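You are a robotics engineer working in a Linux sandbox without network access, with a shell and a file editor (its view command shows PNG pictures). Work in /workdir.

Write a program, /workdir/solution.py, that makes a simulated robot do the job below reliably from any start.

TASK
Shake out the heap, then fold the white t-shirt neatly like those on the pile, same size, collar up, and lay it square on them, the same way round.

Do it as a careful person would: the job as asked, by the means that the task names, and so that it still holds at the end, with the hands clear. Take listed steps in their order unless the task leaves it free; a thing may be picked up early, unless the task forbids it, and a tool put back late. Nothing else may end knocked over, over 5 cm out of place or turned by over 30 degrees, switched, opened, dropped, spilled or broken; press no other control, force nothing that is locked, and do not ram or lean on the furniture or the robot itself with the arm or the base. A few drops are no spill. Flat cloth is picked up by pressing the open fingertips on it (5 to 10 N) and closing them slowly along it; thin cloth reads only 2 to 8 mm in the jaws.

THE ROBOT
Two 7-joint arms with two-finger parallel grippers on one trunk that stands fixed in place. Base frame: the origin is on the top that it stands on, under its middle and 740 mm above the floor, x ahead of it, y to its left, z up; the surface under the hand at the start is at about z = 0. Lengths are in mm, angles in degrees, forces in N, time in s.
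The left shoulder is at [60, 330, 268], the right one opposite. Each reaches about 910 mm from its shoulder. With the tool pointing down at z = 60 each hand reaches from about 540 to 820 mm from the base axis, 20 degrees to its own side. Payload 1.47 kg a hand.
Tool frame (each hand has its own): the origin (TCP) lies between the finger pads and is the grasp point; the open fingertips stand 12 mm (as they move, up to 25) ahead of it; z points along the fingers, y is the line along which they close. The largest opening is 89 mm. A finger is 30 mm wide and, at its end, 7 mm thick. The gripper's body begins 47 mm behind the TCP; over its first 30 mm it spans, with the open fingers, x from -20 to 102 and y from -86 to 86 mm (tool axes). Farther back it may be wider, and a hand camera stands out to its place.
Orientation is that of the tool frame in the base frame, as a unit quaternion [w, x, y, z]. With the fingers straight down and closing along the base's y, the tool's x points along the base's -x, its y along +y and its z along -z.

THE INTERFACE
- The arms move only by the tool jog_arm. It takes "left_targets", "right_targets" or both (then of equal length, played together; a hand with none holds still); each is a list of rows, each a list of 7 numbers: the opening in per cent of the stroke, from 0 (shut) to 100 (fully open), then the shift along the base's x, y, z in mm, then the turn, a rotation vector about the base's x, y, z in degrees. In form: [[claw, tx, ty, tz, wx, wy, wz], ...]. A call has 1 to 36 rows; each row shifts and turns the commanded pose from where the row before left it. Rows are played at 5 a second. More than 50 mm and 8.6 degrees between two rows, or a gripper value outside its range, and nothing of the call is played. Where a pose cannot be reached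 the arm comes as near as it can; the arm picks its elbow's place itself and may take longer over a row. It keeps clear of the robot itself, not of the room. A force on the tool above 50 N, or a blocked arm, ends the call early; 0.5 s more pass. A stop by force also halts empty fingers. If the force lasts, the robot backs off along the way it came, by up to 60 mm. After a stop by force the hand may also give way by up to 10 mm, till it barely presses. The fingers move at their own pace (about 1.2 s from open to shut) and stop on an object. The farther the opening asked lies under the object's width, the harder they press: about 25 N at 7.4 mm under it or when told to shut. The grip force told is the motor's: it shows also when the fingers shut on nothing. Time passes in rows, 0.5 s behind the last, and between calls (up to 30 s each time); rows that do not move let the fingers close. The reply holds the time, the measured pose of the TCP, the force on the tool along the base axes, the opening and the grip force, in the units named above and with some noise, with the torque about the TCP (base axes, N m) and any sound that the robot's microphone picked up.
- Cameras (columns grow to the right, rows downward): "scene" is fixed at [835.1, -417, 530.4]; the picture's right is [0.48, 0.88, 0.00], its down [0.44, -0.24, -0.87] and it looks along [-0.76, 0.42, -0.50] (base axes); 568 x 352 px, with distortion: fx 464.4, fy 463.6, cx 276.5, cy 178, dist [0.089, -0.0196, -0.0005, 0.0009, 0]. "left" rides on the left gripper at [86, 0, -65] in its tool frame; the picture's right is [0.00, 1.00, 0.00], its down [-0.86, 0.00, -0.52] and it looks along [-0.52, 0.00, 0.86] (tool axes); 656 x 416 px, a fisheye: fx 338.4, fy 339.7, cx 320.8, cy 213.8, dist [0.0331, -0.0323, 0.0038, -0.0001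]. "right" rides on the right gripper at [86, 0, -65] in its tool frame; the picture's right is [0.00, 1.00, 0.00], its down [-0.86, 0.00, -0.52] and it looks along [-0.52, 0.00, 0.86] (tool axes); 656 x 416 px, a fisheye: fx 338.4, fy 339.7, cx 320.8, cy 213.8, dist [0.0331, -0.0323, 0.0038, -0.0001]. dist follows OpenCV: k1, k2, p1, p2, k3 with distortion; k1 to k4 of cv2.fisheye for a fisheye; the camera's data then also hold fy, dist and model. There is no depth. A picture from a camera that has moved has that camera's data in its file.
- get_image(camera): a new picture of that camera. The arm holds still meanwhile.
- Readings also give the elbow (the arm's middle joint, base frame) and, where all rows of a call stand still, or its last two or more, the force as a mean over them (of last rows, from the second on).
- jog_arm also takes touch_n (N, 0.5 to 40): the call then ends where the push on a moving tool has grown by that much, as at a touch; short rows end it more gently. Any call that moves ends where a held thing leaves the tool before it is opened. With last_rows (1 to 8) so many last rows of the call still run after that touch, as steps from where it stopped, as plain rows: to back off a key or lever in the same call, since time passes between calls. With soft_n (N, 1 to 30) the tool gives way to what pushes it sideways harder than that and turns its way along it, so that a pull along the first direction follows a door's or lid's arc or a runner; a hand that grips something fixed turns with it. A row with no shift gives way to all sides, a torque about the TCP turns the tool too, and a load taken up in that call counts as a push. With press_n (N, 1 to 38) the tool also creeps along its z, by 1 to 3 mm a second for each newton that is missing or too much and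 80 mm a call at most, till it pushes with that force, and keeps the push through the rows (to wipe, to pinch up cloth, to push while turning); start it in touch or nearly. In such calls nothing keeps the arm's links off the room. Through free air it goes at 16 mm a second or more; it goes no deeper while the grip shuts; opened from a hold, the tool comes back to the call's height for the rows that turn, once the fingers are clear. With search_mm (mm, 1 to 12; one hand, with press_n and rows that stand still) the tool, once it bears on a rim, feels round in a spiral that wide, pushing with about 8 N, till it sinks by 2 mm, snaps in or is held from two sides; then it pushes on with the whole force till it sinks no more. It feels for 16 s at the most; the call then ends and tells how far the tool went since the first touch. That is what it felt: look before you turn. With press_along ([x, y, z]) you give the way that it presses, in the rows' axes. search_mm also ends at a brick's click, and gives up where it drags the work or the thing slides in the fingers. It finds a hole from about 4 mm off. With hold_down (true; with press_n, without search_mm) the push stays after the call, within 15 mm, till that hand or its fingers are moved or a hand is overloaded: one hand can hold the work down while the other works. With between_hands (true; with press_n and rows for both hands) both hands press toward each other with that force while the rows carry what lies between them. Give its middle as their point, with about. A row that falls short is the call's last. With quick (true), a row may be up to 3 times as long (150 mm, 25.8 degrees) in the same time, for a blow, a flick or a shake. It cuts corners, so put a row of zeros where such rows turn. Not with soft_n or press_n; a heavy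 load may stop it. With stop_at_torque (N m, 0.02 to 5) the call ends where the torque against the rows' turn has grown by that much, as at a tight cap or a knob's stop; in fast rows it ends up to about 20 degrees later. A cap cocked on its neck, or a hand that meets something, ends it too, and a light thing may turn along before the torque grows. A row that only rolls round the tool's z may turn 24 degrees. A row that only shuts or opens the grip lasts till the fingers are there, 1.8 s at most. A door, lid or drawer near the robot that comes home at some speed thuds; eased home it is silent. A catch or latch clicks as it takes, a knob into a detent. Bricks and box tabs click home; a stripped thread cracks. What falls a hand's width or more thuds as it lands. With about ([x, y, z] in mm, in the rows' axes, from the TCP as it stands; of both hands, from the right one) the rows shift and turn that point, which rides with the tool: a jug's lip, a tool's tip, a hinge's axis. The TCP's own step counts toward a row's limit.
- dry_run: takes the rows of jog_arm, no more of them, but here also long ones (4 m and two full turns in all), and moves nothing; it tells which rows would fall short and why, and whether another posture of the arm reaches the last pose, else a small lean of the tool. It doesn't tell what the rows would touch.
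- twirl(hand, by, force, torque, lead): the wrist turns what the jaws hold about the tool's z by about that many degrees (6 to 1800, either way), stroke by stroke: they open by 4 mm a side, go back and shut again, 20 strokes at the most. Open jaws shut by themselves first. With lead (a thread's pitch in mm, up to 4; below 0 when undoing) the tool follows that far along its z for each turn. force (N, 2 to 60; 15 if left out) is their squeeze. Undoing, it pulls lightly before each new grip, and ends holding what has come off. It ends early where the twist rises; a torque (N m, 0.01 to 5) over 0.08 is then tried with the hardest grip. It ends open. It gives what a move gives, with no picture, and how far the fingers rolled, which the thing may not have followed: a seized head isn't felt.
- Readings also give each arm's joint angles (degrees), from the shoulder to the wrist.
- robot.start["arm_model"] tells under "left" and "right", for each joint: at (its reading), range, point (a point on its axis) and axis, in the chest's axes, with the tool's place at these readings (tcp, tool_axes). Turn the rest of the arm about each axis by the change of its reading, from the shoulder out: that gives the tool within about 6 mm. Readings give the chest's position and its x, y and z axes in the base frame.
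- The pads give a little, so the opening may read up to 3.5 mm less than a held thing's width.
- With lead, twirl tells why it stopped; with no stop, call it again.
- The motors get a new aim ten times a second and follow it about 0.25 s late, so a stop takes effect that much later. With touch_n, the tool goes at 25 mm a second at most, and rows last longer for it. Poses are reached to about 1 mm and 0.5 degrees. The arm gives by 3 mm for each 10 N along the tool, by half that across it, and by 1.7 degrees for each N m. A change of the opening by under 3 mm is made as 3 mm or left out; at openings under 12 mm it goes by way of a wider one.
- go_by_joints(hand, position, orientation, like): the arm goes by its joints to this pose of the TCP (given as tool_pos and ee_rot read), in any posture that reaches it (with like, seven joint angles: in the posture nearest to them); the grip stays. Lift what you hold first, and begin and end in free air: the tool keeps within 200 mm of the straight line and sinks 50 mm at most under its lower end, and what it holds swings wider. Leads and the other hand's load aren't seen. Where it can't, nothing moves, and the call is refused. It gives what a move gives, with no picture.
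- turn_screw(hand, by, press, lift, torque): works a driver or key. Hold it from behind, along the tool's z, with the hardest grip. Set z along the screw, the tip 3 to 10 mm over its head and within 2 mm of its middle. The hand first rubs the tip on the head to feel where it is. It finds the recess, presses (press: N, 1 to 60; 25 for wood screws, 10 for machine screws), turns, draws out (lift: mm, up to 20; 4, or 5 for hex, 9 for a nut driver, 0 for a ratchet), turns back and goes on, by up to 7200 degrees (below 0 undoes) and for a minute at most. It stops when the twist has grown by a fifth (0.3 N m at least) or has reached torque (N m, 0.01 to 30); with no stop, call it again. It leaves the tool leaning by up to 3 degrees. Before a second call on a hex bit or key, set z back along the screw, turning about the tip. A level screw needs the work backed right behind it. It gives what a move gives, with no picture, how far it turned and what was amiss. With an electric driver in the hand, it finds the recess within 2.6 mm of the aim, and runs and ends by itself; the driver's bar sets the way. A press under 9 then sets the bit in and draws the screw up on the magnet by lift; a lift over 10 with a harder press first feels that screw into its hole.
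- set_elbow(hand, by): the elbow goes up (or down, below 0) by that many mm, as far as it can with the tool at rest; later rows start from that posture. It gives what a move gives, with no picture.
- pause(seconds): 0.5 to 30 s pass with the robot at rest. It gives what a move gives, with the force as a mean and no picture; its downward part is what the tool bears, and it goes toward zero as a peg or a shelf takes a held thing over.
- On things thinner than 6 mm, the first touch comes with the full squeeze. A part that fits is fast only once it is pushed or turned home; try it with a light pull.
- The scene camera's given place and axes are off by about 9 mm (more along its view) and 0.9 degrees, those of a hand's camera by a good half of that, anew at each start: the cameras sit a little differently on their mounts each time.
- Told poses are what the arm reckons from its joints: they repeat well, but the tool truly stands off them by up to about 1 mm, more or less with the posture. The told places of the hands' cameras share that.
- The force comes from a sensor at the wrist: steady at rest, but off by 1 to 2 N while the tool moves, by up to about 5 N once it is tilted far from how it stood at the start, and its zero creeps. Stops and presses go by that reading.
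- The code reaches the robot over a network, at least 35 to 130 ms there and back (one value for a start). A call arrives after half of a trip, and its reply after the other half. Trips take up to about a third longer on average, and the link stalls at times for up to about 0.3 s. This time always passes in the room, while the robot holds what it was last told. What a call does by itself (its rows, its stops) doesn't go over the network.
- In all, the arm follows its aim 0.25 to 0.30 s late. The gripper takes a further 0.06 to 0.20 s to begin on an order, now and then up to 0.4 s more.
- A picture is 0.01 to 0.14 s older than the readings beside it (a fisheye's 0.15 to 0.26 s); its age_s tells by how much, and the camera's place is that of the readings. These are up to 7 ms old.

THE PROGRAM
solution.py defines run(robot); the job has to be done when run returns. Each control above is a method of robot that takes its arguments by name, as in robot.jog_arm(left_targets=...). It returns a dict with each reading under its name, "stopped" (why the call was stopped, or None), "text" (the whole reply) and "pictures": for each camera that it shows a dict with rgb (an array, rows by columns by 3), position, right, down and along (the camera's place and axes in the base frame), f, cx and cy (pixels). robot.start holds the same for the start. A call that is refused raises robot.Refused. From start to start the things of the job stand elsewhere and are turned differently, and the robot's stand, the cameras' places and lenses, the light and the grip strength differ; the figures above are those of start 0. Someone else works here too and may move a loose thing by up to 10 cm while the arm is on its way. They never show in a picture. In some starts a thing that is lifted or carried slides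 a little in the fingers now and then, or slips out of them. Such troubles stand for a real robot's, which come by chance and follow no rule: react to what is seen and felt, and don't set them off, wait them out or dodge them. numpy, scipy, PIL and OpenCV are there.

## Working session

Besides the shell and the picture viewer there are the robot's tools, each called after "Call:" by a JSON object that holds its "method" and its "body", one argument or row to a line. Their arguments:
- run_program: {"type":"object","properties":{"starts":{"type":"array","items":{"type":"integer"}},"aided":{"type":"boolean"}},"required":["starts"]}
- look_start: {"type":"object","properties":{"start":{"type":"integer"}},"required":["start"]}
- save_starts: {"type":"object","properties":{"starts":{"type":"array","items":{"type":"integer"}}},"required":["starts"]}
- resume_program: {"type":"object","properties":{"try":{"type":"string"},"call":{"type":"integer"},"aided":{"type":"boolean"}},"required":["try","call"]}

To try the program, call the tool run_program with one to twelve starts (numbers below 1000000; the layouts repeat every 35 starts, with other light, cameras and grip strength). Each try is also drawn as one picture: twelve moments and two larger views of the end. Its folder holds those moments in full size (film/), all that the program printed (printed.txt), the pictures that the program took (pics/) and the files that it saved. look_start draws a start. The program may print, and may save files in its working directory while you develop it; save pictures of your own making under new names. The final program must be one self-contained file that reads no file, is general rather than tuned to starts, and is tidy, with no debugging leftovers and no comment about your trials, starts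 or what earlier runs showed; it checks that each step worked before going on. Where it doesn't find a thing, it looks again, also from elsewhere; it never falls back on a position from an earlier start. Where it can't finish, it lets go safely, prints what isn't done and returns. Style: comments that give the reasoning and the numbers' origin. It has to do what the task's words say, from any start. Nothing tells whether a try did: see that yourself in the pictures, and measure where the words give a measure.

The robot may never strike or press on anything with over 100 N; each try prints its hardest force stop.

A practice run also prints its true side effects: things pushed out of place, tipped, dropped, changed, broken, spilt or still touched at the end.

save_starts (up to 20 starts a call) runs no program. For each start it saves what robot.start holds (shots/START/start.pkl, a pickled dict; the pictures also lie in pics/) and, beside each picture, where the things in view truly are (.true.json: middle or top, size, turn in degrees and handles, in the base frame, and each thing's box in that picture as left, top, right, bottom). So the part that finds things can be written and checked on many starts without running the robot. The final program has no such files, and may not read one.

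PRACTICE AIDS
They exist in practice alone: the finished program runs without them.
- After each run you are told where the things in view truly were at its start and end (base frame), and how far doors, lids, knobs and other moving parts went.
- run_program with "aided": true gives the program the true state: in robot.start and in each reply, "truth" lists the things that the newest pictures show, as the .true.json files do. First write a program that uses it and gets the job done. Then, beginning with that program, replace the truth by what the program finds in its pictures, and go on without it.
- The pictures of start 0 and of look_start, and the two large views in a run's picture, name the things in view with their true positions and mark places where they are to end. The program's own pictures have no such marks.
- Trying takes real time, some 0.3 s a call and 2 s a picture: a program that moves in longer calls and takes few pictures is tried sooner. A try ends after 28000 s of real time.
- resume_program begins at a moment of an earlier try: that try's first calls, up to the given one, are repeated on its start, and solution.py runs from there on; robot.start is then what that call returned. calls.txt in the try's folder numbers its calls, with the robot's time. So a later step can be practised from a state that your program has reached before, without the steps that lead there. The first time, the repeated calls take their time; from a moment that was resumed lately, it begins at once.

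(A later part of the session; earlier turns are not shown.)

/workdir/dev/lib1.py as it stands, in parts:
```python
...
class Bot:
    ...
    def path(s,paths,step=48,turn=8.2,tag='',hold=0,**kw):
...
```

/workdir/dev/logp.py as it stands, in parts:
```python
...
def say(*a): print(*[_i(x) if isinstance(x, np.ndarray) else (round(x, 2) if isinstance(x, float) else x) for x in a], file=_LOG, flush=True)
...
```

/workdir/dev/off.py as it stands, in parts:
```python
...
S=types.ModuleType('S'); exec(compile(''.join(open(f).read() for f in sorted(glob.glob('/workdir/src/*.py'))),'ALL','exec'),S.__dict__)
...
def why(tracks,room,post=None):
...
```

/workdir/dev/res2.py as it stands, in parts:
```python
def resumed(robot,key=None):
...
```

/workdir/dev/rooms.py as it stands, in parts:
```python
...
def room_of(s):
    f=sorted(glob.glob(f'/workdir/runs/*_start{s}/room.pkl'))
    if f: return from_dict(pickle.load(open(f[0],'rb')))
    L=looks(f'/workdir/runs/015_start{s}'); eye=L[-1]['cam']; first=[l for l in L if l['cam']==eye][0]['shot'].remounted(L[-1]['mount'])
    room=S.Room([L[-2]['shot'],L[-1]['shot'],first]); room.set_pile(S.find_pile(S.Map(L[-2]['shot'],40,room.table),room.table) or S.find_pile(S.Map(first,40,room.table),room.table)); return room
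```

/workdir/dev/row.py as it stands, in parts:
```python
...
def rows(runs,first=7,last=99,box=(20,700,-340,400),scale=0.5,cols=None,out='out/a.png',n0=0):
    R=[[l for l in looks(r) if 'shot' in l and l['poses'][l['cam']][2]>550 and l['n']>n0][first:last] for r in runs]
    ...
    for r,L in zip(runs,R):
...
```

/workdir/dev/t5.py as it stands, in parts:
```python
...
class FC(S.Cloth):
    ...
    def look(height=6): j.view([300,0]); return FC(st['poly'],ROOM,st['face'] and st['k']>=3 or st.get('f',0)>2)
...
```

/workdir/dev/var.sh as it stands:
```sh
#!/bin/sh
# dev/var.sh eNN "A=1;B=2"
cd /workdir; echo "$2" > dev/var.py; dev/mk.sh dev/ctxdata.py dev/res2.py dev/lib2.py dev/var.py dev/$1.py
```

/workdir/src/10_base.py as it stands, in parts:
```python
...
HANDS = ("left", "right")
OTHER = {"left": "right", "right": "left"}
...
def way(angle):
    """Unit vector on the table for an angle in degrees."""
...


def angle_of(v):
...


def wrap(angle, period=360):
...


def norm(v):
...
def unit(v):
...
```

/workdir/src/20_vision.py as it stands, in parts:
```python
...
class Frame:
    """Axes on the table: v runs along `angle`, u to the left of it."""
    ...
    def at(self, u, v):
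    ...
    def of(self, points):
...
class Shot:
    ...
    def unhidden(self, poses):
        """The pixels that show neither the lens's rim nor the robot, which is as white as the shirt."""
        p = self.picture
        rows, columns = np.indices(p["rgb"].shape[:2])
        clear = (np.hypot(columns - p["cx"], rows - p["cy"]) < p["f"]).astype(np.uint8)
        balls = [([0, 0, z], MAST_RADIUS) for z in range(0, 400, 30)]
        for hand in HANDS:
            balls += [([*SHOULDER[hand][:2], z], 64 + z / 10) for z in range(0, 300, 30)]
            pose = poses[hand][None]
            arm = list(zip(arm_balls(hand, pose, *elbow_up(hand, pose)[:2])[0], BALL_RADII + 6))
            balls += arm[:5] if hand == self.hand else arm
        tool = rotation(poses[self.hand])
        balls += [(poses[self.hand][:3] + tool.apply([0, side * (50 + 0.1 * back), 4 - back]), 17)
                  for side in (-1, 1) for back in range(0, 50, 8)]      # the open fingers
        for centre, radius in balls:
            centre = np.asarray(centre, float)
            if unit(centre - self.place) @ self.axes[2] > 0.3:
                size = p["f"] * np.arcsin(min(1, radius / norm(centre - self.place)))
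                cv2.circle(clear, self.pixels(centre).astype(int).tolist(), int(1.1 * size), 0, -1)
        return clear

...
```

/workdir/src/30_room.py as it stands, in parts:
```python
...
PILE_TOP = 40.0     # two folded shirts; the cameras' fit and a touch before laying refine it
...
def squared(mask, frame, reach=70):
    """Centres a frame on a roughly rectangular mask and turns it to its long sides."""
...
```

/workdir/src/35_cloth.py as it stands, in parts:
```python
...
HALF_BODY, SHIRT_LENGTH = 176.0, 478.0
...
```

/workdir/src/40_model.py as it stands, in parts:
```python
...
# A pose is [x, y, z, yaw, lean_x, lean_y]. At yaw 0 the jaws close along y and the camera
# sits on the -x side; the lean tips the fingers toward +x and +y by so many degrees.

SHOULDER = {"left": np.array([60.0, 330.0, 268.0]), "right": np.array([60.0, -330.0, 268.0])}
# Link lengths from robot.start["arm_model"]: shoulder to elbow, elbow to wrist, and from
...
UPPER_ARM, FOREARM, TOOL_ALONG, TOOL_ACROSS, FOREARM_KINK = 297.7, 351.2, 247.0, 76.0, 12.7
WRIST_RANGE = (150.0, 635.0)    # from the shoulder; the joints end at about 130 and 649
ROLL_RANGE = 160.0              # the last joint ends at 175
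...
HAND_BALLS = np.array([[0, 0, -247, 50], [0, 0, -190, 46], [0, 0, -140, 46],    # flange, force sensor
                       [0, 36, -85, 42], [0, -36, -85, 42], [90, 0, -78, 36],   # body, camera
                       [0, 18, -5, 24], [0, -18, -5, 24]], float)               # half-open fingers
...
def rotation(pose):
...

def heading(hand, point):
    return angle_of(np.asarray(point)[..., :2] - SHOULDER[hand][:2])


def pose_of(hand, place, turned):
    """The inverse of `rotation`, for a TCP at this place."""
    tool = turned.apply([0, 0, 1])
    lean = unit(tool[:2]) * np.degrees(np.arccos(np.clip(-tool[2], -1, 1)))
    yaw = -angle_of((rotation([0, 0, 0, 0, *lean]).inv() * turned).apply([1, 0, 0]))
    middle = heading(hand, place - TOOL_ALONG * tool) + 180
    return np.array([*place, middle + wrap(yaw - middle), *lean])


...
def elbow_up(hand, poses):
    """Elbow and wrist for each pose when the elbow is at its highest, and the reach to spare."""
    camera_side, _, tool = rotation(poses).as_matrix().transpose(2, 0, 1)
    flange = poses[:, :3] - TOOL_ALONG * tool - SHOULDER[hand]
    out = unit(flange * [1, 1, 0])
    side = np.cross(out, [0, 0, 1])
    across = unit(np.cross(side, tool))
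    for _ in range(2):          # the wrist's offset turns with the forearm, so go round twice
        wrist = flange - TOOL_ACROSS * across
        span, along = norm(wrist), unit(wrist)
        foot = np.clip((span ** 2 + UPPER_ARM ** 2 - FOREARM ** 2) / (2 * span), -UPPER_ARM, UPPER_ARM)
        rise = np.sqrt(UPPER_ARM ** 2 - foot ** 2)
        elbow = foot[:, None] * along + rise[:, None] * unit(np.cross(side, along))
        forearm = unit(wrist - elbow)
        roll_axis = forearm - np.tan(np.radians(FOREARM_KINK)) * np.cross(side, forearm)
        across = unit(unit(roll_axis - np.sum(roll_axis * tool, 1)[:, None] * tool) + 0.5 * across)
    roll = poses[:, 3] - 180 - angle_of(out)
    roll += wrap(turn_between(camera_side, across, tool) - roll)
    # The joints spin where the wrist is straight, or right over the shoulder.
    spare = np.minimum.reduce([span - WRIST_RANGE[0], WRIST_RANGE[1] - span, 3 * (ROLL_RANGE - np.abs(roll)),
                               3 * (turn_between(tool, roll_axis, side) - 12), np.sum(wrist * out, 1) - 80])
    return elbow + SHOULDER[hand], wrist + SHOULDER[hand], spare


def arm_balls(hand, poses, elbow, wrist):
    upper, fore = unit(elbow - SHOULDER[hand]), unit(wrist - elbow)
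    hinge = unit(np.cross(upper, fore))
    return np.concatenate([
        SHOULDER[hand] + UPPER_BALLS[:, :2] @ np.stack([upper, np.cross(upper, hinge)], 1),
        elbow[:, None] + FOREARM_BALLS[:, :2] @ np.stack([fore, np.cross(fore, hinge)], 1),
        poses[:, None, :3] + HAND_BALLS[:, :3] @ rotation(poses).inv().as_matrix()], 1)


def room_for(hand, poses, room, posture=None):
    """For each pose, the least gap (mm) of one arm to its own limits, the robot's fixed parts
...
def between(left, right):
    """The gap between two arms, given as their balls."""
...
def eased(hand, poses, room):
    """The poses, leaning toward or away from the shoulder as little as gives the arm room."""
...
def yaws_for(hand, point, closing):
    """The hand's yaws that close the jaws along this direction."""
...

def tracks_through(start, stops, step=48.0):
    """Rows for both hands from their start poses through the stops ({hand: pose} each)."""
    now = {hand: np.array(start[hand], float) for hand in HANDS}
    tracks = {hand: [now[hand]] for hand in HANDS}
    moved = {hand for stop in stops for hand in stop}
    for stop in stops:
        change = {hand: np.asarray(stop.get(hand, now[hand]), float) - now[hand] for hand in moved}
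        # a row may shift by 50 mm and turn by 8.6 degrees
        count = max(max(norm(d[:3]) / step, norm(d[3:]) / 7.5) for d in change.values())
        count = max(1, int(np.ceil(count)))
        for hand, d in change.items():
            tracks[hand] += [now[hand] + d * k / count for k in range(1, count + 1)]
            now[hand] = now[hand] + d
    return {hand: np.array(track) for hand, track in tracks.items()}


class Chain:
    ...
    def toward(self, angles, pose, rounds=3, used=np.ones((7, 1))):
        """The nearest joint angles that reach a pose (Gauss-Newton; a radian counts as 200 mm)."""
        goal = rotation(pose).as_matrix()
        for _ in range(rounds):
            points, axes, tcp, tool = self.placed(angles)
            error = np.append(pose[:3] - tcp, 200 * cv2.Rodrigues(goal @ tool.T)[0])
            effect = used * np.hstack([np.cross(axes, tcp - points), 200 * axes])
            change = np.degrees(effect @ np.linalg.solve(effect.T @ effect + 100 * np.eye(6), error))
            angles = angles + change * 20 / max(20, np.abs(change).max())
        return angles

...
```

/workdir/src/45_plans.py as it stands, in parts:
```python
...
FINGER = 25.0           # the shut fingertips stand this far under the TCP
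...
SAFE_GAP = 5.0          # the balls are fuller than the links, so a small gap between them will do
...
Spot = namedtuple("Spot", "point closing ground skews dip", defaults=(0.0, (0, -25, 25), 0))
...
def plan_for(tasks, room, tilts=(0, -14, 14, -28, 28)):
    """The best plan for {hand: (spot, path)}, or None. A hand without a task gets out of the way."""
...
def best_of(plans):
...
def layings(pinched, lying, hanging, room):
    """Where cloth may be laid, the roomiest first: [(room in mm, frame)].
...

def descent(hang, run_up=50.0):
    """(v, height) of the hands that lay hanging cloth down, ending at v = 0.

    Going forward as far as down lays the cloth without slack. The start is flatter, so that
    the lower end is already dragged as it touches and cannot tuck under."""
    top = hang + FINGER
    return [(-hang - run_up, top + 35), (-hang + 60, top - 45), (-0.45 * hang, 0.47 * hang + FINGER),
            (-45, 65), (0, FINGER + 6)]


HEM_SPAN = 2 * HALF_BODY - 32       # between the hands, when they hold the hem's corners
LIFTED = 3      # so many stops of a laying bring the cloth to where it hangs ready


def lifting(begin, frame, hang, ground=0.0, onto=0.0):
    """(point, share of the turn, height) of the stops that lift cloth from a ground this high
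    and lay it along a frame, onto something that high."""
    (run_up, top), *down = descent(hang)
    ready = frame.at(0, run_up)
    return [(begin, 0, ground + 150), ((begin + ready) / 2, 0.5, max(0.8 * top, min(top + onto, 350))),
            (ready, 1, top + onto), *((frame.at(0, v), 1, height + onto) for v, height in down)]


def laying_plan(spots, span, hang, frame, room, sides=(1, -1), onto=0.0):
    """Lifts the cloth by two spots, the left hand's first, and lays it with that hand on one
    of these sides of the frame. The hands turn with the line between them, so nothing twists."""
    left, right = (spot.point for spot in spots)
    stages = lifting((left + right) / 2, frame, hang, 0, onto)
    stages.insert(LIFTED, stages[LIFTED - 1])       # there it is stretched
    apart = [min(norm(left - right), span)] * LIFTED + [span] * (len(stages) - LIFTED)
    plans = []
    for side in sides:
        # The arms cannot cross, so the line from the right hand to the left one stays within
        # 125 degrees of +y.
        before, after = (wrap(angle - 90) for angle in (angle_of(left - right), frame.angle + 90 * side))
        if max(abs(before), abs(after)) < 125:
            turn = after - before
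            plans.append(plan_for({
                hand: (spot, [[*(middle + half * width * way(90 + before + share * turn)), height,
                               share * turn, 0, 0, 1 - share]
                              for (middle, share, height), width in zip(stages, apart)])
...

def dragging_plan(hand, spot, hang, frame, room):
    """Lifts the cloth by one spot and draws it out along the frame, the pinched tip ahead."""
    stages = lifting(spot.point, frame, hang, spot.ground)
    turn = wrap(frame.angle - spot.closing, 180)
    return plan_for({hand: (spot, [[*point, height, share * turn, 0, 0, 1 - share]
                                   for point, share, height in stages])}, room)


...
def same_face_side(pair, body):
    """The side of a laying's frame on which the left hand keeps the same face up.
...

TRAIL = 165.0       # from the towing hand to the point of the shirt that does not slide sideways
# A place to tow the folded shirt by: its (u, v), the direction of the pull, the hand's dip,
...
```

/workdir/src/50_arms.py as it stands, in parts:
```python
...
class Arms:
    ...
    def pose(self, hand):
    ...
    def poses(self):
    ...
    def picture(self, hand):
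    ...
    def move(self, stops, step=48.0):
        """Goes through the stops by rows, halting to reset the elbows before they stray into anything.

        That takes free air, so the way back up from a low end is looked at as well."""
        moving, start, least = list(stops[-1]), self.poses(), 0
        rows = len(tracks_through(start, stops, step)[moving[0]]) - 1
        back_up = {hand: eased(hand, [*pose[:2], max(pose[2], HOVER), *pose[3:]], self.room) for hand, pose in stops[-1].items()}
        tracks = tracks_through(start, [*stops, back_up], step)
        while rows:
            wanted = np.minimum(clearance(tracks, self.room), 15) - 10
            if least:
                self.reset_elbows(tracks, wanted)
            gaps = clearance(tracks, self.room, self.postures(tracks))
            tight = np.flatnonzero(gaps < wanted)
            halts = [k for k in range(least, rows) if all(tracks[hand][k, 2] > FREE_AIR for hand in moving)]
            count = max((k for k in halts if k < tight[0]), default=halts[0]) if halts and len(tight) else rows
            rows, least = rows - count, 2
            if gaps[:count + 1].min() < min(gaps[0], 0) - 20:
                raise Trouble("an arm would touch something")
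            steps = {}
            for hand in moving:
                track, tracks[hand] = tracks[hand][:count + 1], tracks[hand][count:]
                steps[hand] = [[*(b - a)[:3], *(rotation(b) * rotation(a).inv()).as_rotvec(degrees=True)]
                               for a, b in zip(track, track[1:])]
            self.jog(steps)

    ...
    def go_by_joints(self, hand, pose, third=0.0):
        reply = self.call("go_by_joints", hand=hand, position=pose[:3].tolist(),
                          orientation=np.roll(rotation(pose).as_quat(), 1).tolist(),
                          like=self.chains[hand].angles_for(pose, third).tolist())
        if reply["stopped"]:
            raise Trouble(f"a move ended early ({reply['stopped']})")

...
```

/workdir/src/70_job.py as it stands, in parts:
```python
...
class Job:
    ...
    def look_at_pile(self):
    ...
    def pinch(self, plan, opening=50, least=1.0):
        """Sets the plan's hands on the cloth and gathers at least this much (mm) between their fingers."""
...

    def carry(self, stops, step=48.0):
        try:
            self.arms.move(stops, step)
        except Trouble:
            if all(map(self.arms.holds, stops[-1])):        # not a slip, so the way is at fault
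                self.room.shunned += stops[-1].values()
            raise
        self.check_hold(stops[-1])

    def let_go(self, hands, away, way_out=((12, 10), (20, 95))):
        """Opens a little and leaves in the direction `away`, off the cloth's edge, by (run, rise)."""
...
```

```bash
cd /workdir && export OMP_NUM_THREADS=1 OPENBLAS_NUM_THREADS=1; cat > dev/t11.py <<'EOF'
import sys; sys.path.insert(0,'/workdir/dev')
from off import *; from rooms import room_of
hang=220; rows=np.linspace(0,4,17); blend=np.maximum(0,1-np.abs(rows[:,None]-np.arange(5)))
def test(R,goal,back,verbose=False):
    top=hang+25+50; path=[(-hang-10,top+15,1),(-hang+60,top-40,1),(-0.45*hang,0.47*hang+75,.6),(-45,115,.3),(0,81,0)]
    best=(-999,)
    for side in (1,-1):
        if abs(S.wrap(goal.angle+90*side-90))>125: continue
        W={}
        for h,k in zip(S.HANDS,(side,-side)):
            o=[]
            for skew in (0,-25,25):
              for y in S.yaws_for(h,goal.at(k*85,-100),goal.angle+skew):
                for tilt in (0,14):
                    P=np.array([[*goal.at(k*85,v),z,y,*(-back*b*goal.along-tilt*k*goal.side)] for v,z,b in path]); o.append(S.eased(h,P,R))
            o=np.array(o); W[h]=(o,*S.room_for(h,blend@o,R))
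        gap=np.minimum(S.between(W['left'][2][:,None],W['right'][2][None]).min(-1),np.minimum.outer(W['left'][1].min(1),W['right'][1].min(1)))
        i,k=np.unravel_index(gap.argmax(),gap.shape)
        if gap.max()>best[0]: best=(gap.max(),W['left'][0][i],W['right'][0][k])
    return best
for s in map(int,sys.argv[1:]) if len(sys.argv)>1 else range(35):
    R=room_of(s); P=R.pile.frame; out=[]; far=S.OTHER[R.pile.hand]
    for shift in (0,20,40,60,80,100,130,160):
        res=[]
        for corner in (1,-1)[:2 if shift else 1]:
            d=S.unit(P.at(corner*84,-98)-P.origin); goal=S.Frame(P.at(0,-98)-shift*d,P.angle+180)
            res+= [(*test(R,goal,back),corner,back) for back in (0,20)]
        b=max(res,key=lambda r:r[0])
        if b[0]>8 or shift==160: break
        if shift==0: first=b
    lean=S.norm(b[1 if far=='left' else 2][:,4:]).round().astype(int)
    print(s,'shift',shift,'gap',round(b[0]),'corner',b[3],'back',b[4],'lean',lean,(why({'left':blend@first[1],'right':blend@first[2]},R)[:2] if shift else ''),flush=True)
EOF
time python3 dev/t11.py
```

```text
0 shift 40 gap 20 corner 1 back 0 lean [30 30 30 36 42] ['-1 l:limit@16/17[536, -409, 81, 276, 24, -49]']
1 shift 0 gap 21 corner 1 back 0 lean [ 6  6  6 12 18] 
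2 shift 0 gap 20 corner 1 back 20 lean [36 35 32 31 31] 
3 shift 40 gap 16 corner 1 back 0 lean [18 18 24 30 42] ['-3 l:limit@16/17[568, -394, 81, 104, 31, -44]']
4 shift 160 gap -44 corner 1 back 20 lean [24 26 25 24 24] ['-39 l:limit@16/17[459, -503, 81, 70, 26, -54]', '-20 l:other:wr@0/17']
5 shift 20 gap 9 corner 1 back 20 lean [35 38 36 41 43] ['1 l:limit@16/17[465, -444, 81, 86, 22, -43]']
6 shift 60 gap 15 corner -1 back 0 lean [12 12 12 12 24] ['-35 r:other:wr@16/17', '2 pair:f3-fl@8/17']
7 shift 0 gap 20 corner 1 back 20 lean [31 34 31 30 37] 
8 shift 0 gap 21 corner 1 back 0 lean [24 24 24 24 30] 
9 shift 40 gap 12 corner 1 back 0 lean [19 25 30 36 47] ['-12 l:limit@16/17[560, -414, 81, 80, 33, -50]']
10 shift 0 gap 22 corner 1 back 20 lean [29 29 18 15 14] 
11 shift 0 gap 21 corner 1 back 20 lean [28 26 22 22 24] 
12 shift 0 gap 21 corner 1 back 20 lean [22 20 16 16 18] 
13 shift 40 gap 18 corner 1 back 0 lean [24 24 30 36 42] ['-3 l:limit@16/17[598, -371, 81, 91, 33, -43]']
14 shift 0 gap 21 corner 1 back 20 lean [28 30 28 28 35] 
15 shift 0 gap 22 corner 1 back 20 lean [24 24 18 15 14] 
16 shift 0 gap 17 corner 1 back 0 lean [14 19 23 29 40] 
17 shift 60 gap 11 corner 1 back 0 lean [30 30 30 36 42] ['-26 l:limit@16/17[573, -422, 81, 117, 34, -50]']
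18 shift 20 gap 10 corner 1 back 0 lean [19 25 30 35 47] ['-1 l:limit@16/17[489, -436, 81, 73, 16, -50]']
19 shift 40 gap 9 corner 1 back 0 lean [24 30 30 42 48] ['-20 l:limit@16/17[560, -424, 81, 266, 33, -50]']
20 shift 0 gap 15 corner 1 back 0 lean [24 24 30 36 42] 
21 shift 0 gap 21 corner 1 back 0 lean [14 19 19 30 35] 
22 shift 0 gap 22 corner 1 back 0 lean [30  0  0  0  0] 
23 shift 130 gap 19 corner 1 back 0 lean [24 24 30 36 42] ['-87 l:limit@16/17[596, -481, 81, 85, 33, -50]']
24 shift 0 gap 8 corner 1 back 0 lean [32 31 31 43 48] 
25 shift 40 gap 18 corner 1 back 0 lean [24 24 24 36 42] ['-1 l:limit@16/17[558, -399, 81, 267, 30, -45]']
26 shift 0 gap 20 corner 1 back 0 lean [12 12 12 18 24] 
27 shift 80 gap 14 corner -1 back 0 lean [24 24 24 24 30] ['-49 r:other:wr@16/17', '-38 r:limit@16/17[198, 466, 81, 223, 2, 12]']
28 shift 60 gap 17 corner -1 back 0 lean [12 12 18 18 30] ['-29 r:other:fl@16/17']
29 shift 0 gap 21 corner 1 back 0 lean [18 18 18 24 30] 
30 shift 60 gap 10 corner -1 back 0 lean [18 18 18 18 30] ['-37 r:other:g190@16/17', '-37 r:limit@16/17[202, 441, 81, 405, 19, 57]']
31 shift 0 gap 20 corner 1 back 20 lean [38 37 34 34 42] 
32 shift 0 gap 19 corner 1 back 20 lean [28 30 28 33 41] 
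33 shift 60 gap 9 corner 1 back 0 lean [42 42 42 42 48] ['-33 l:limit@16/17[555, -443, 81, 102, 32, -51]']
34 shift 0 gap 21 corner 1 back 20 lean [28 27 23 22 24] 
real	0m21.017s
user	0m21.315s
sys	0m0.316s
```

```bash
cd /workdir && export OMP_NUM_THREADS=1 OPENBLAS_NUM_THREADS=1; python3 - <<'EOF'
p='/workdir/src/40_model.py'; s=open(p).read()
s=s.replace('''# sits on the -x side; the lean tips the fingers toward +x and +y by so many degrees.
''','''# sits on the -x side; the lean tips the fingers toward +x and +y by so many degrees.
# The hand leans about its fingertips, so x, y, z is the TCP's place only while it is upright.
''')
s=s.replace('''def heading(hand, point):''','''def tcp_at(poses):
    return poses[..., :3] - TIPS * (rotation(poses).apply([0, 0, 1]) + [0, 0, 1])


def heading(hand, point):''')
s=s.replace('''    return np.array([*place, middle + wrap(yaw - middle), *lean])''','''    return np.array([*(place + TIPS * (tool + [0, 0, 1])), middle + wrap(yaw - middle), *lean])''')
s=s.replace('''    flange = poses[:, :3] - TOOL_ALONG * tool - SHOULDER[hand]''','''    flange = tcp_at(poses) - TOOL_ALONG * tool - SHOULDER[hand]''')
s=s.replace('''        poses[:, None, :3] + HAND_BALLS''','''        tcp_at(poses)[:, None] + HAND_BALLS''')
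s=s.replace('''        goal = rotation(pose).as_matrix()
''','''        place, goal = tcp_at(pose), rotation(pose).as_matrix()
''').replace("np.append(pose[:3] - tcp,","np.append(place - tcp,")
s=s.replace('''WRIST_RANGE = ''','''TIPS = 22.0                     # from the TCP to where the fingertips hold cloth
WRIST_RANGE = ''',1)
s=s.replace("def tracks_through(start, stops, step=48.0)","def tracks_through(start, stops, step=46.0)")
open(p,'w').write(s)
p='/workdir/src/50_arms.py'; s=open(p).read()
s=s.replace("step=48.0","step=46.0").replace("[[*(b - a)[:3], *(rotation(b)","[[*(tcp_at(b) - tcp_at(a)), *(rotation(b)").replace("position=pose[:3].tolist()","position=tcp_at(pose).tolist()")
open(p,'w').write(s)
p='/workdir/src/70_job.py'; s=open(p).read()
s=s.replace("step=48.0","step=46.0"); open(p,'w').write(s)
p='/workdir/src/20_vision.py'; s=open(p).read()
s=s.replace("(poses[self.hand][:3] + tool.apply(","(tcp_at(poses[self.hand]) + tool.apply("); open(p,'w').write(s)
p='/workdir/dev/t11.py'; s=open(p).read()
s=s[:s.index('for s in map')]+'''
def pulls(G,span,centre):
    yield 0,0,0,G
    for s in (20,40,60,80,100,130,160,200):
        for d in (0,-15,15,-30,30):
            for k in (1,-1):
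                L=G.at(k*span/2,0); phi=S.angle_of(L-centre)+d; rho=d-2*np.degrees(np.arctan(np.tan(np.radians(d/2))*np.exp(s/165)))
                yield s,d,k,S.Frame(L-s*S.way(phi)-k*span/2*S.way(G.angle+rho+90),G.angle+rho)
for s in map(int,sys.argv[1:]) if len(sys.argv)>1 else range(35):
    R=room_of(s); P=R.pile.frame; far=S.OTHER[R.pile.hand]; G=S.Frame(P.at(0,-98),P.angle+180); mine=1 if R.pile.hand=='left' else -1; n=0
    for shift,d,k,goal in sorted(pulls(G,170,P.origin),key=lambda p:p[0]+abs(p[1])*1.5):
        if k==-mine: continue
        b=max([(*test(R,goal,back),back) for back in (0,20)],key=lambda r:r[0])
        if b[0]>10:
            print(s,'shift',shift,'d',d,'rot',round(goal.angle-G.angle),'gap',round(b[0]),'back',b[3],'lean',S.norm(b[1 if far=='left' else 2][:,4:]).round().astype(int),flush=True); break
    else: print(s,'NONE')
'''
open(p,'w').write(s)
EOF
grep -n "pose\[:3\]\|poses\[:, :3\]\|\[:3\]" src/*.py | grep -v mount; time python3 dev/t11.py 0 3 4 5 6 9 17 18 19 23 24 27 28 30 33
```

```text
src/40_model.py:153:        count = max(max(norm(d[:3]) / step, norm(d[3:]) / 7.5) for d in change.values())
0 shift 20 d 0 rot 0 gap 15 back 0 lean [32 32 32 37 43]
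3 shift 20 d 0 rot 0 gap 11 back 0 lean [18 24 24 36 42]
4 NONE
5 shift 20 d 0 rot 0 gap 15 back 20 lean [35 38 36 36 43]
6 shift 60 d 0 rot 0 gap 16 back 0 lean [12 12 12 12 24]
9 shift 40 d 0 rot 0 gap 15 back 0 lean [19 25 25 36 41]
17 shift 60 d 0 rot 0 gap 19 back 0 lean [44 26 31 37 43]
18 shift 20 d 0 rot 0 gap 13 back 0 lean [19 25 24 35 41]
19 shift 40 d 0 rot 0 gap 13 back 0 lean [24 30 30 36 42]
23 shift 100 d 0 rot 0 gap 11 back 0 lean [25 31 31 42 48]
24 shift 0 d 0 rot 0 gap 14 back 0 lean [26 31 31 37 42]
27 shift 80 d 0 rot 0 gap 15 back 0 lean [18 18 18 24 30]
28 shift 60 d 0 rot 0 gap 15 back 0 lean [12 12 12 18 24]
30 shift 60 d 0 rot 0 gap 11 back 0 lean [18 18 18 18 30]
33 shift 60 d 0 rot 0 gap 15 back 0 lean [38 38 38 38 43]
real	0m18.267s
user	0m18.406s
sys	0m0.299s
```

```bash
cd /workdir && export OMP_NUM_THREADS=1 OPENBLAS_NUM_THREADS=1; python3 - <<'EOF'
p='/workdir/dev/t11.py'; s=open(p).read()
s=s.replace("mine=1 if R.pile.hand=='left' else -1;","mine=(1 if R.pile.hand=='left' else -1)*(1 if abs(S.wrap(G.angle))<125 else -1);")
s=s.replace("for d in (0,-15,15,-30,30)","for d in (0,-15,15,-30,30,-45,45)").replace("for back in (0,20)]","for back in (0,20,35)]").replace("130,160,200)","130,160,200,250)")
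s=s.replace("        if b[0]>10:","        if s==4 and d<=0 and len(b)>2 and shift>50: print(shift,d,round(goal.angle),goal.origin.round(),why({'left':blend@b[1],'right':blend@b[2]},R)[:2])\n        if b[0]>10:")
open(p,'w').write(s)
EOF
time python3 dev/t11.py 4 6 27 28 30
```

```text
60 0 365 [ 417. -552.] []
80 0 365 [ 401. -541.] []
60 -15 371 [ 419. -542.] []
4 shift 60 d -15 rot 6 gap 19 back 35 lean [61 59 45 42 42]
6 shift 130 d -15 rot 17 gap 13 back 0 lean [ 0  0  0  0 18]
27 shift 160 d -15 rot 23 gap 17 back 0 lean [ 0  0  0  0 18]
28 shift 130 d 15 rot -17 gap 11 back 0 lean [14 15 22 22 28]
30 shift 130 d -15 rot 17 gap 13 back 0 lean [ 0  0  0  0 24]
real	0m30.676s
user	0m30.535s
sys	0m0.309s
```

```bash
cd /workdir && export OMP_NUM_THREADS=1 OPENBLAS_NUM_THREADS=1; python3 - <<'EOF'
p='/workdir/src/45_plans.py'; s=open(p).read()
a=s.index('def descent('); b=s.index('def dragging_plan(')
s=s[:a]+'''def descent(hang, run_up=50.0):
    """(v, height) of the hands that lay hanging cloth down, ending at v = 0.

    Going forward as far as down lays the cloth without slack. The start is flatter, so that
    the lower end is already dragged as it touches and cannot tuck under."""
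    top = hang + FINGER
    return [(-hang - run_up, top + 10 + run_up / 2), (-hang + 60, top - 45), (-0.45 * hang, 0.47 * hang + FINGER),
            (-45, 65), (0, FINGER + 6)]


HEM_SPAN = 2 * HALF_BODY - 32       # between the hands, when they hold the hem's corners
LIFTED = 3      # so many stops of a laying bring the cloth to where it hangs ready


def lifting(begin, frame, hang, ground=0.0, onto=0.0, run_up=50.0):
    """(point, share of the turn, height) of the stops that lift cloth from a ground this high
    and lay it along a frame, onto something that high."""
    (first, top), *down = ((v, height + onto) for v, height in descent(hang, run_up))
    ready = frame.at(0, first)
    return [(begin, 0, ground + 150), ((begin + ready) / 2, 0.5, max(0.8 * top, min(top, 330))), (ready, 1, top),
            *((frame.at(0, v), 1, height) for v, height in down)]


def laying_plan(spots, span, hang, frame, room, sides=(1, -1), onto=0.0, run_up=50.0, lean=0.0):
    """Lifts the cloth by two spots, the left hand's first, and lays it with that hand on one
    of these sides of the frame. The hands turn with the line between them, so nothing twists.
    Where the cloth hangs ready, they lean ahead of their fingers by so many degrees."""
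    left, right = (spot.point for spot in spots)
    stages = lifting((left + right) / 2, frame, hang, 0, onto, run_up)
    stages.insert(LIFTED, stages[LIFTED - 1])       # there it is stretched
    apart = [min(norm(left - right), span)] * LIFTED + [span] * (len(stages) - LIFTED)
    leans = -lean * np.outer([0, 0.5, 1, 1, 1, 0.6, 0.3, 0], frame.along)
    plans = []
    for side in sides:
        # The arms cannot cross, so the line from the right hand to the left one stays within
        # 125 degrees of +y.
        before, after = (wrap(angle - 90) for angle in (angle_of(left - right), frame.angle + 90 * side))
        if max(abs(before), abs(after)) < 125:
            turn = after - before
            plans.append(plan_for({
                hand: (spot, [[*(middle + half * width * way(90 + before + share * turn)), height,
                               share * turn, *leaning, 1 - share]
                              for (middle, share, height), width, leaning in zip(stages, apart, leans)])
                for hand, spot, half in zip(HANDS, spots, (0.5, -0.5))}, room))
    return best_of(plans)


'''+s[b:]
a=s.index('TRAIL = 165.0')
s=s[:a]+'''BITE = 24.0         # of the folded end, a pinch takes in this much
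TRAIL = 165.0       # from a pulling hand to the point of the folded shirt that does not slide sideways
FOLDED = (202.0, 243.0)     # about the size of the folded shirt, for plans made ahead
# How the shirt gets onto the pile: how far the nearer hand has to pull it after the two have
# laid it, by how many degrees that pull is off its diagonal, and the hands' lean.
Landing = namedtuple("Landing", "pull askew lean")


def fold_spots(frame, size):
    """The corners of the fold, for a shirt of this size whose frame has v toward the collar."""
    return [Spot(frame.at(side * (size[0] / 2 - 18), 12 - size[1] / 2), frame.angle, 6) for side in (1, -1)]


def moving_plan(frame, size, turn_over, laid, room, onto=0.0, lean=0.0):
    """Lifts the folded shirt by both corners of its fold, so that it hangs flat, and lays it."""
    spots = fold_spots(frame, size)
    return best_of(laying_plan(pair, size[0] - 32, size[1] - BITE, laid, room,
                               [same_face_side(pair, frame.angle) * (-1 if turn_over else 1)], onto, 10, lean)
                   for pair in (spots, spots[::-1]))


def stacking_plan(frame, size, turn_over, landing, room):
    """Lays the folded shirt on the pile: (plan, stops of the pull), or None.

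    Where the farther hand does not reach, the shirt is laid short, and the nearer hand pulls it
    on by its corner. It follows like a trailer, so a pull off the diagonal also turns it."""
    pile, hand, (pull, askew, lean) = room.pile.frame, room.pile.hand, landing
    goal = Frame(pile.at(0, BITE - size[1] / 2), pile.angle + 180)
    half = (size[0] / 2 - 16) * np.sign(goal.side[1] * SHOULDER[hand][1])
    end = goal.at(half, 0)
    way_in = way(angle_of(end - pile.origin) + askew)
    angle = goal.angle + askew - 2 * np.degrees(np.arctan(np.tan(np.radians(askew / 2)) * np.exp(pull / TRAIL)))
    laid = Frame(Frame(end - pull * way_in, angle).at(-half, 0), angle)
    if norm(laid.at(-half, 0) - SHOULDER[OTHER[hand]][:2]) > 880:       # leaning by 45 degrees
        return None
    plan = moving_plan(frame, size, turn_over, laid, room, PILE_TOP + 10, lean)
    if not plan or not pull:
        return plan and (plan, [])
    last = plan.stops[-1][hand]
    poses = eased(hand, [[*(end - rest * way_in), last[2] + rise, last[3] + share * (goal.angle - angle), 0, 0]
                         for rest, rise, share in ((pull - 5, 15, 0), (10, 15, 1), (0, 0, 1))], room)
    gap = room_for(hand, poses, room)[0].min()
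    return (plan._replace(worth=min(plan.worth, gap) - 0.06 * pull - 0.1 * abs(askew)),
            [{hand: pose} for pose in poses]) if gap > SAFE_GAP else None


def stations(room):
    """Where the folded shirt may be put down on its way, about as the pile lies; the best first.
    They are frames of the laying."""
    width, hang = FOLDED[0] / 2, FOLDED[1] - BITE
    frames = layings([(-width, 0), (width, 0)], list(product((-width, width), (BITE, -hang))), [(0, -hang - 10)], room)
    return [frame for _, frame in sorted(frames, key=lambda item: 0.3 * abs(wrap(item[1].angle - room.pile.frame.angle + 180))
                                         + 0.05 * abs(item[1].origin[1]) - min(item[0], 50))]


def lying_in(laid, size):
    """The frame of a folded shirt that was laid in this frame."""
    return Frame(laid.at(0, BITE - size[1] / 2), laid.angle + 180)


def landings(room):
    """The best ways onto the pile, as they come out for a shirt that lies conveniently."""
    frame = lying_in(stations(room)[0], FOLDED)
    options = sorted(map(Landing._make, product((0, 20, 40, 60, 80, 100, 130, 160, 200), (0, -15, 15, -30, 30), (0, 20, 35))),
                     key=lambda landing: landing.pull + 1.5 * abs(landing.askew))
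    plans = ((stacking_plan(frame, FOLDED, False, landing, room), landing)
             for landing in options if landing.pull > 2 * abs(landing.askew) - 1)
    found = [(plan[0].worth, landing) for plan, landing in islice((item for item in plans if item[0]), 7)]
    return [landing for _, landing in sorted(found, reverse=True)]
'''
open(p,'w').write(s)
EOF
cat > dev/t12.py <<'EOF'
import sys,time; sys.path.insert(0,'/workdir/dev')
from off import *; from rooms import room_of
for s in map(int,sys.argv[1:]) if len(sys.argv)>1 else range(35):
    R=room_of(s); t=time.time(); st=S.stations(R)[0]; L=S.landings(R); t=time.time()-t
    out=[]
    for l in L[:4]:
        p=S.stacking_plan(S.lying_in(st,S.FOLDED),S.FOLDED,False,l,R); out.append((tuple(l),round(p[0].worth),round(S.norm(p[0].stops[-1][S.OTHER[R.pile.hand]][4:]))))
    print(s,f'{t:.0f}s',st.origin.round(),st.angle,out,flush=True)
EOF
(python3 dev/t12.py $(seq 0 17) > out/t12a.txt &  python3 dev/t12.py $(seq 18 34) > out/t12b.txt; wait); cat out/t12a.txt out/t12b.txt
```

```text
0 1s [448.  -4.] 10.0 [((40, 0, 20), 6, 36), ((40, 0, 0), 2, 36), ((40, 0, 35), 1, 36), ((20, 0, 20), 0, 42)]
1 1s [448.  -4.] 0.0 [((20, 0, 20), 13, 12), ((0, 0, 20), 13, 18), ((0, 0, 35), 10, 18), ((20, 0, 35), 9, 12)]
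2 1s [416.  -4.] 0.0 [((0, 0, 20), 9, 30), ((40, 0, 35), 7, 18), ((20, 0, 20), 7, 24), ((20, 0, 35), 5, 24)]
3 1s [448.  -4.] 350.0 [((40, 0, 20), 1, 36), ((40, 0, 35), 0, 36), ((60, 0, 0), -1, 30), ((20, 0, 20), -2, 42)]
4 4s [400.  -4.] 0.0 [((60, 0, 35), -10, 42), ((60, -30, 35), -13, 42), ((60, -15, 35), -13, 42), ((80, -15, 35), -21, 36)]
5 1s [400.  -4.] 0.0 [((40, -15, 35), -1, 30), ((0, 0, 20), -2, 42), ((40, 0, 35), -2, 36), ((20, 0, 35), -3, 36)]
6 5s [288.  12.] 130.0 [((130, -30, 20), -5, 30), ((160, 0, 0), -5, 30), ((160, 0, 20), -5, 30), ((130, -30, 0), -8, 30)]
7 1s [416.  -4.] 0.0 [((20, 0, 20), 9, 24), ((0, 0, 20), 9, 30), ((40, 0, 35), 8, 18), ((20, 0, 35), 5, 24)]
8 1s [432. -20.] 10.0 [((40, 0, 20), 11, 18), ((0, 0, 20), 11, 24), ((20, 0, 20), 9, 18), ((0, 0, 0), 8, 24)]
9 1s [448.  12.] 350.0 [((60, 0, 20), 7, 36), ((60, 0, 35), 6, 36), ((40, 0, 20), -1, 36), ((40, 0, 35), -2, 36)]
10 1s [432.  -4.] 20.0 [((0, 0, 20), 9, 12), ((20, 0, 20), 5, 6), ((0, 0, 35), 4, 12), ((20, 0, 35), 3, 6)]
11 1s [416.  -4.] 0.0 [((40, 0, 20), 12, 12), ((20, 0, 20), 12, 18), ((0, 0, 20), 11, 24), ((20, 0, 35), 8, 18)]
12 1s [400.  12.] 0.0 [((20, 0, 20), 13, 12), ((0, 0, 20), 12, 18), ((20, 0, 35), 10, 12), ((0, 0, 35), 10, 18)]
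13 1s [448.  -4.] 0.0 [((40, 0, 20), 4, 36), ((40, 0, 0), 2, 36), ((40, 0, 35), 1, 36), ((60, 0, 0), 0, 30)]
14 1s [432.  -4.] 350.0 [((40, 0, 20), 10, 18), ((20, 0, 20), 8, 24), ((40, 0, 35), 8, 18), ((0, 0, 20), 7, 30)]
15 0s [416.  -4.] 10.0 [((20, 0, 20), 15, 6), ((0, 0, 20), 15, 12), ((0, 0, 35), 11, 12), ((20, 0, 35), 9, 6)]
16 1s [432.  -4.] 340.0 [((0, 0, 20), 5, 30), ((20, 0, 20), 5, 30), ((0, 0, 35), 4, 30), ((20, 0, 35), 3, 30)]
17 1s [448.  -4.] 0.0 [((60, 0, 20), 3, 42), ((60, 0, 35), 1, 42), ((40, -15, 0), -3, 42), ((40, 0, 0), -3, 42)]
18 1s [400.  -4.] 350.0 [((40, 0, 20), 2, 36), ((20, 0, 0), 0, 36), ((40, 0, 35), 0, 36), ((20, 0, 20), 0, 36)]
19 1s [448.  -4.] 0.0 [((60, 0, 20), 8, 36), ((60, 0, 35), 5, 36), ((40, 0, 20), 0, 42), ((40, 0, 35), -2, 42)]
20 1s [416.  -4.] 0.0 [((20, 0, 20), 7, 30), ((20, 0, 0), 7, 30), ((0, 0, 20), 4, 36), ((0, 0, 0), 4, 36)]
21 1s [432.  12.] 350.0 [((20, 0, 20), 9, 24), ((0, 0, 20), 7, 30), ((0, 0, 0), 7, 30), ((20, 0, 35), 7, 24)]
22 0s [400.  28.] 0.0 [((0, 0, 20), 17, 0), ((20, 0, 20), 16, 0), ((20, 0, 35), 13, 0), ((0, 0, 35), 12, 0)]
23 1s [448.  -4.] 350.0 [((100, -15, 20), 0, 42), ((100, -15, 35), -4, 42), ((100, -15, 0), -5, 42), ((80, -30, 20), -9, 42)]
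24 1s [448.  -4.] 0.0 [((20, 0, 20), 3, 36), ((40, 0, 0), 3, 30), ((0, 0, 20), 0, 42), ((20, 0, 0), 0, 36)]
25 1s [448.  -4.] 0.0 [((40, 0, 20), 4, 36), ((40, 0, 35), 2, 36), ((20, 0, 20), -2, 42), ((60, 0, 0), -3, 30)]
26 0s [432.  12.] 0.0 [((20, 0, 20), 11, 18), ((20, 0, 0), 11, 18), ((0, 0, 20), 10, 24), ((0, 0, 0), 10, 24)]
27 7s [304.  44.] 130.0 [((200, -15, 0), -10, 0), ((160, -30, 0), -10, 0), ((160, -30, 20), -10, 0), ((160, -15, 20), -11, 18)]
28 6s [288.  28.] 130.0 [((160, -15, 20), -4, 18), ((200, 0, 0), -7, 18), ((160, -15, 0), -7, 12), ((200, 0, 20), -7, 30)]
29 1s [432.  -4.] 10.0 [((20, 0, 20), 12, 18), ((0, 0, 20), 11, 24), ((20, 0, 0), 8, 18), ((20, 0, 35), 8, 18)]
30 5s [272.  -4.] 140.0 [((160, -15, 20), -1, 0), ((160, -15, 0), -7, 0), ((130, -15, 0), -12, 24), ((130, -15, 20), -13, 24)]
31 1s [448.  12.] 10.0 [((20, 0, 20), 8, 30), ((40, 0, 0), 7, 24), ((0, 0, 20), 5, 36), ((20, 0, 0), 5, 30)]
32 1s [400. -20.] 340.0 [((20, 0, 20), 6, 30), ((20, 0, 35), 4, 30), ((0, 0, 20), 3, 36), ((40, 0, 20), 2, 24)]
33 1s [448.  -4.] 10.0 [((80, 0, 0), -1, 36), ((80, 0, 20), -1, 36), ((60, -15, 0), -1, 42), ((60, 0, 0), -2, 42)]
34 1s [432.  -4.] 10.0 [((20, 0, 20), 12, 18), ((0, 0, 20), 11, 24), ((20, 0, 0), 8, 18), ((20, 0, 35), 8, 18)]
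```

```bash
cd /workdir && sed -i 's/min(plan.worth, gap) - 0.06 \* pull/min(plan.worth, gap) - 3 - 0.06 * pull/' src/45_plans.py && cat > dev/e32.py <<'EOF'
def measure(j,angle):
    cloth=j.look(16); F,w,l=squared(cloth.mask,Frame(cloth.middle,angle)); u,v=F.of(cloth.edge)
    l2=v.max()+l/2; F=Frame(F.at(0,(l2-l)/2),F.angle)
    say('packet',F.origin,F.angle,float(w),float(l),float(l2), np.ptp(F.of(cloth.edge),axis=1)); return F,(w,l2)
def move_it(j,plan,pull=()):
    for s in plan.stops: say(s['left'],s['right'])
    hands=j.pinch(plan,OPEN,4)
    j.carry(plan.stops[:LIFTED],40); j.arms.picture('scene')
    j.carry(plan.stops[LIFTED:],35); j.arms.picture('scene')
    away=angle_of(plan.stops[-1]['left'][:2]-plan.stops[-2]['left'][:2]); near=j.room.pile.hand
    if pull:
        j.let_go([OTHER[near]],away,((4,10),(0,95))); j.carry(pull,30); hands=[near]
    j.let_go(hands,away,((8,10),(8,95)))
@guarded
def run(robot):
    j,key=resumed(robot,'017:11'); pile=j.room.pile; R=j.room
    F,size=measure(j,ANGLE)
    if STAGE:
        for st in stations(R):
            plan=moving_plan(F,size,FLIP,st,R)
            if plan and plan.worth>0 and stacking_plan(lying_in(st,size),size,False,LAND,R): break
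        say('station',st.origin,st.angle,'expect',lying_in(st,size).origin)
        move_it(j,plan)
        F,size=measure(j,st.angle+180)
    move_it(j,*stacking_plan(F,size,FLIP and not STAGE,LAND,R))
    j.look_at_pile(); j.arms.picture('scene')
EOF
dev/var.sh e32 "ANGLE=252;STAGE=1;FLIP=True;OPEN=66;LAND=Landing(0,0,20)"
```

```text
(no output)
```

Call:
{"method": "resume_program", "body": {
  "try": "041_start11",
  "call": 142,
  "aided": true
}}

```text
start 11: the program ran to its end; ended at 364 s after 37 calls; force stops 0; side effects: none; picture: runs/042_start11/film.png
truly, at the start (base frame, mm): white t-shirt middle [386.0, -70.0, 36.0], its own corners (two of the hem, then the upper outer ends) [[399.0, -139.0, 2.0], [369.0, -94.0, 2.0], [384.0, 38.0, 1.0], [463.0, -97.0, 11.0]], the middle of its top edge [393.0, -32.0, 40.0], 16% lying open; folded grey t-shirt middle [406.0, -427.0, 31.0], turned 95.0 degrees; folded black t-shirt middle [404.0, -422.0, 10.0], turned 92.0 degrees
truly, at the end (base frame, mm): white t-shirt middle [423.0, -422.0, 55.0], its own corners (two of the hem, then the upper outer ends) [[347.0, -523.0, 45.0], [339.0, -331.0, 43.0], [377.0, -391.0, 47.0], [346.0, -462.0, 42.0]], the middle of its top edge [288.0, -410.0, 43.0], 31% lying open; folded grey t-shirt middle [406.0, -427.0, 31.0], turned 95.0 degrees
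```

```bash
cd /workdir; cut -c1-200 runs/042_start11/log.txt | grep -v go_by; python3 dev/pics.py - right,scene 320
```

```text
ctx 017:11
2 t=294 pic right own [272,-203,18] [353,-230,20] [398,-139,9] [325,-157,12] neck [303,-231,2] top 43.0
packet [332,-116] 252.09 200.0 234.0 242.23 [210,244]
station [416,44] 330.0 expect [332,93]
[444,-38,150,137,0,0] [288,13,150,187,14,2]
[369,102,258,176,0,0] [216,43,258,226,7,1]
[259,229,258,215,-11,5] [177,87,258,265,0,0]
[260,231,258,215,-11,5] [176,85,258,265,0,0]
[321,196,198,215,0,0] [237,50,198,265,0,0]
[373,166,128,215,0,0] [289,20,128,265,0,0]
[419,139,65,215,0,0] [335,-6,65,265,0,0]
[458,117,31,215,0,0] [374,-29,31,265,0,0]
  pinch 0.26 ('l', [444, -38, 48, 137, 0, 0]) ('r', [288, 13, 48, 187, 14, 2])
5 [99] t=304 pinch<move_it L[444,-37,136,137,0,0] w58.8 F[-1,1,0] e2 R[288,13,136,187,14,2] w58.8 F[0,0,0] e6 
6 [105] t=306 pinch<move_it L[444,-38,49,137,0,0] w58.8 F[-1,0,0] e3 R[287,13,47,187,14,2] w58.8 F[0,0,0] e1 
7 [116] t=308 pinch<move_it L[444,-39,31,137,0,0] w58.8 F[-1,1,4] e4 R[287,13,32,187,14,1] w59.1 F[0,0,5] e2 
8 [135] t=311 pinch<move_it L[443,-40,34,137,0,0] w8.4 F[-4,0,7] e4 R[289,14,35,187,14,2] w6.3 F[3,-2,8] e2 
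9 [166] t=314 carry<move_it L[260,231,253,215,-11,5] w7.2 F[-1,-2,0] e2 R[175,87,255,266,0,0] w5.7 F[2,2,0] e2 
10 t=314 pic scene own [206,80,29] [279,218,23] [254,225,101] [212,154,57] neck [224,168,2] top 247.0
11 [192] t=317 carry<move_it L[459,115,37,215,0,0] w6.9 F[-4,0,13] e3 R[375,-27,35,265,1,0] w5.7 F[-1,3,7] e16 
12 t=317 pic scene own [236,49,19] [327,214,4] [353,172,22] [276,103,7] neck [246,159,5] top 43.0
13 [217] t=321 let_go<move_it L[460,114,40,215,0,0] w30.9 F[0,0,1] e2 R[375,-24,39,265,1,1] w31.5 F[1,0,0] e15 
14 [224] t=322 let_go<move_it L[465,113,126,215,0,0] w30.9 F[0,1,0] e1 R[382,-34,126,265,0,0] w31.5 F[0,0,0] e2 
17 [229] t=329 hold_eye<view L[380,330,519,180,5,0] w30.9 F[-1,0,0] e0 R[300,0,630,180,29,5] w88.5 F[1,0,0] e3 
18 t=329 pic right own [235,51,17] [328,214,3] [352,173,23] [276,104,7] neck [245,161,4] top 43.0
packet [332,101] 511.15 230.0 228.0 239.36 [243,241]
[473,134,150,241,0,0] [380,-36,150,241,0,0]
[373,-95,305,258,-10,-1] [332,-285,305,258,-10,-1]
[272,-333,305,274,-14,-19] [286,-526,305,274,-20,-1]
[272,-331,305,274,-14,-19] [286,-528,305,274,-20,-1]
[341,-325,245,274,-13,-18] [356,-523,245,274,-20,-1]
[400,-321,176,274,-4,-17] [414,-518,176,274,-12,-1]
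[451,-317,115,274,3,-16] [466,-515,115,274,-6,0]
[496,-314,81,274,10,-15] [511,-511,81,274,0,0]
  pinch 15.81 ('l', [473, 134, 48, 241, 0, 0]) ('r', [380, -36, 48, 241, 0, 0])
21 [235] t=336 pinch<move_it L[473,134,135,241,0,0] w58.8 F[-1,1,0] e2 R[379,-36,136,241,0,0] w58.5 F[0,0,0] e1 
22 [237] t=337 pinch<move_it L[474,134,49,241,0,0] w58.8 F[-1,0,0] e1 R[380,-35,49,241,0,0] w58.5 F[0,0,0] e0 
23 [247] t=339 pinch<move_it L[473,135,30,241,0,0] w59.1 F[-1,1,2] e1 R[380,-35,29,241,0,0] w58.8 F[0,-1,3] e1 
24 [262] t=341 pinch<move_it L[474,133,31,241,0,0] w6.0 F[-1,0,7] e2 R[381,-34,32,241,0,0] w7.5 F[0,0,7] e1 
25 [287] t=346 carry<move_it L[300,-263,303,270,-13,-13] w5.1 F[0,0,-1] e21 R[297,-458,302,270,-17,-2] w6.9 F[0,1,0] e125 
27 [301] t=349 carry<move_it L[271,-330,302,274,-15,-18] w5.1 F[-1,-1,-1] e21 R[284,-527,302,274,-20,-2] w6.9 F[0,1,0] e12 
28 t=349 pic scene own [282,-531,84] [264,-338,108] [285,-395,139] [278,-461,96] neck [235,-404,62] top 317.0
29 [330] t=353 carry<move_it L[496,-314,81,274,10,-15] w4.5 F[-1,0,0] e4 R[512,-511,82,274,0,0] w6.9 F[0,1,1] e3 
30 t=353 pic scene own [348,-523,45] [340,-330,43] [377,-391,47] [346,-462,42] neck [288,-410,43] top 96.0
31 [340] t=354 let_go<move_it L[496,-314,81,274,10,-15] w31.2 F[-1,0,0] e4 R[512,-511,82,274,0,0] w30.9 F[1,0,0] e3 
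32 [346] t=356 let_go<move_it L[504,-313,176,274,14,-20] w31.5 F[-1,1,0] e3 R[520,-510,177,274,0,0] w30.9 F[0,0,0] e1 
35 [352] t=364 hold_eye<view L[380,330,520,180,5,0] w31.2 F[0,0,0] e1 R[378,-419,480,180,25,0] w88.8 F[0,0,0] e4 
36 t=364 pic right own [347,-523,45] [339,-331,43] [377,-391,47] [346,-462,42] neck [288,-410,43] top 83.0
37 t=364 pic scene own [347,-523,45] [339,-331,43] [377,-391,47] [346,-462,42] neck [288,-410,43] top 83.0
{'white': ([423.0, -422.0, 55.0], None, 83.0), 'black': ([404.0, -422.0, 10.0], 92.0, None), 'grey': ([406.0, -427.0, 31.0], 95.0, None), 'washing basket': ([26.0, -602.0, 45.0], 2.0, None)}
```

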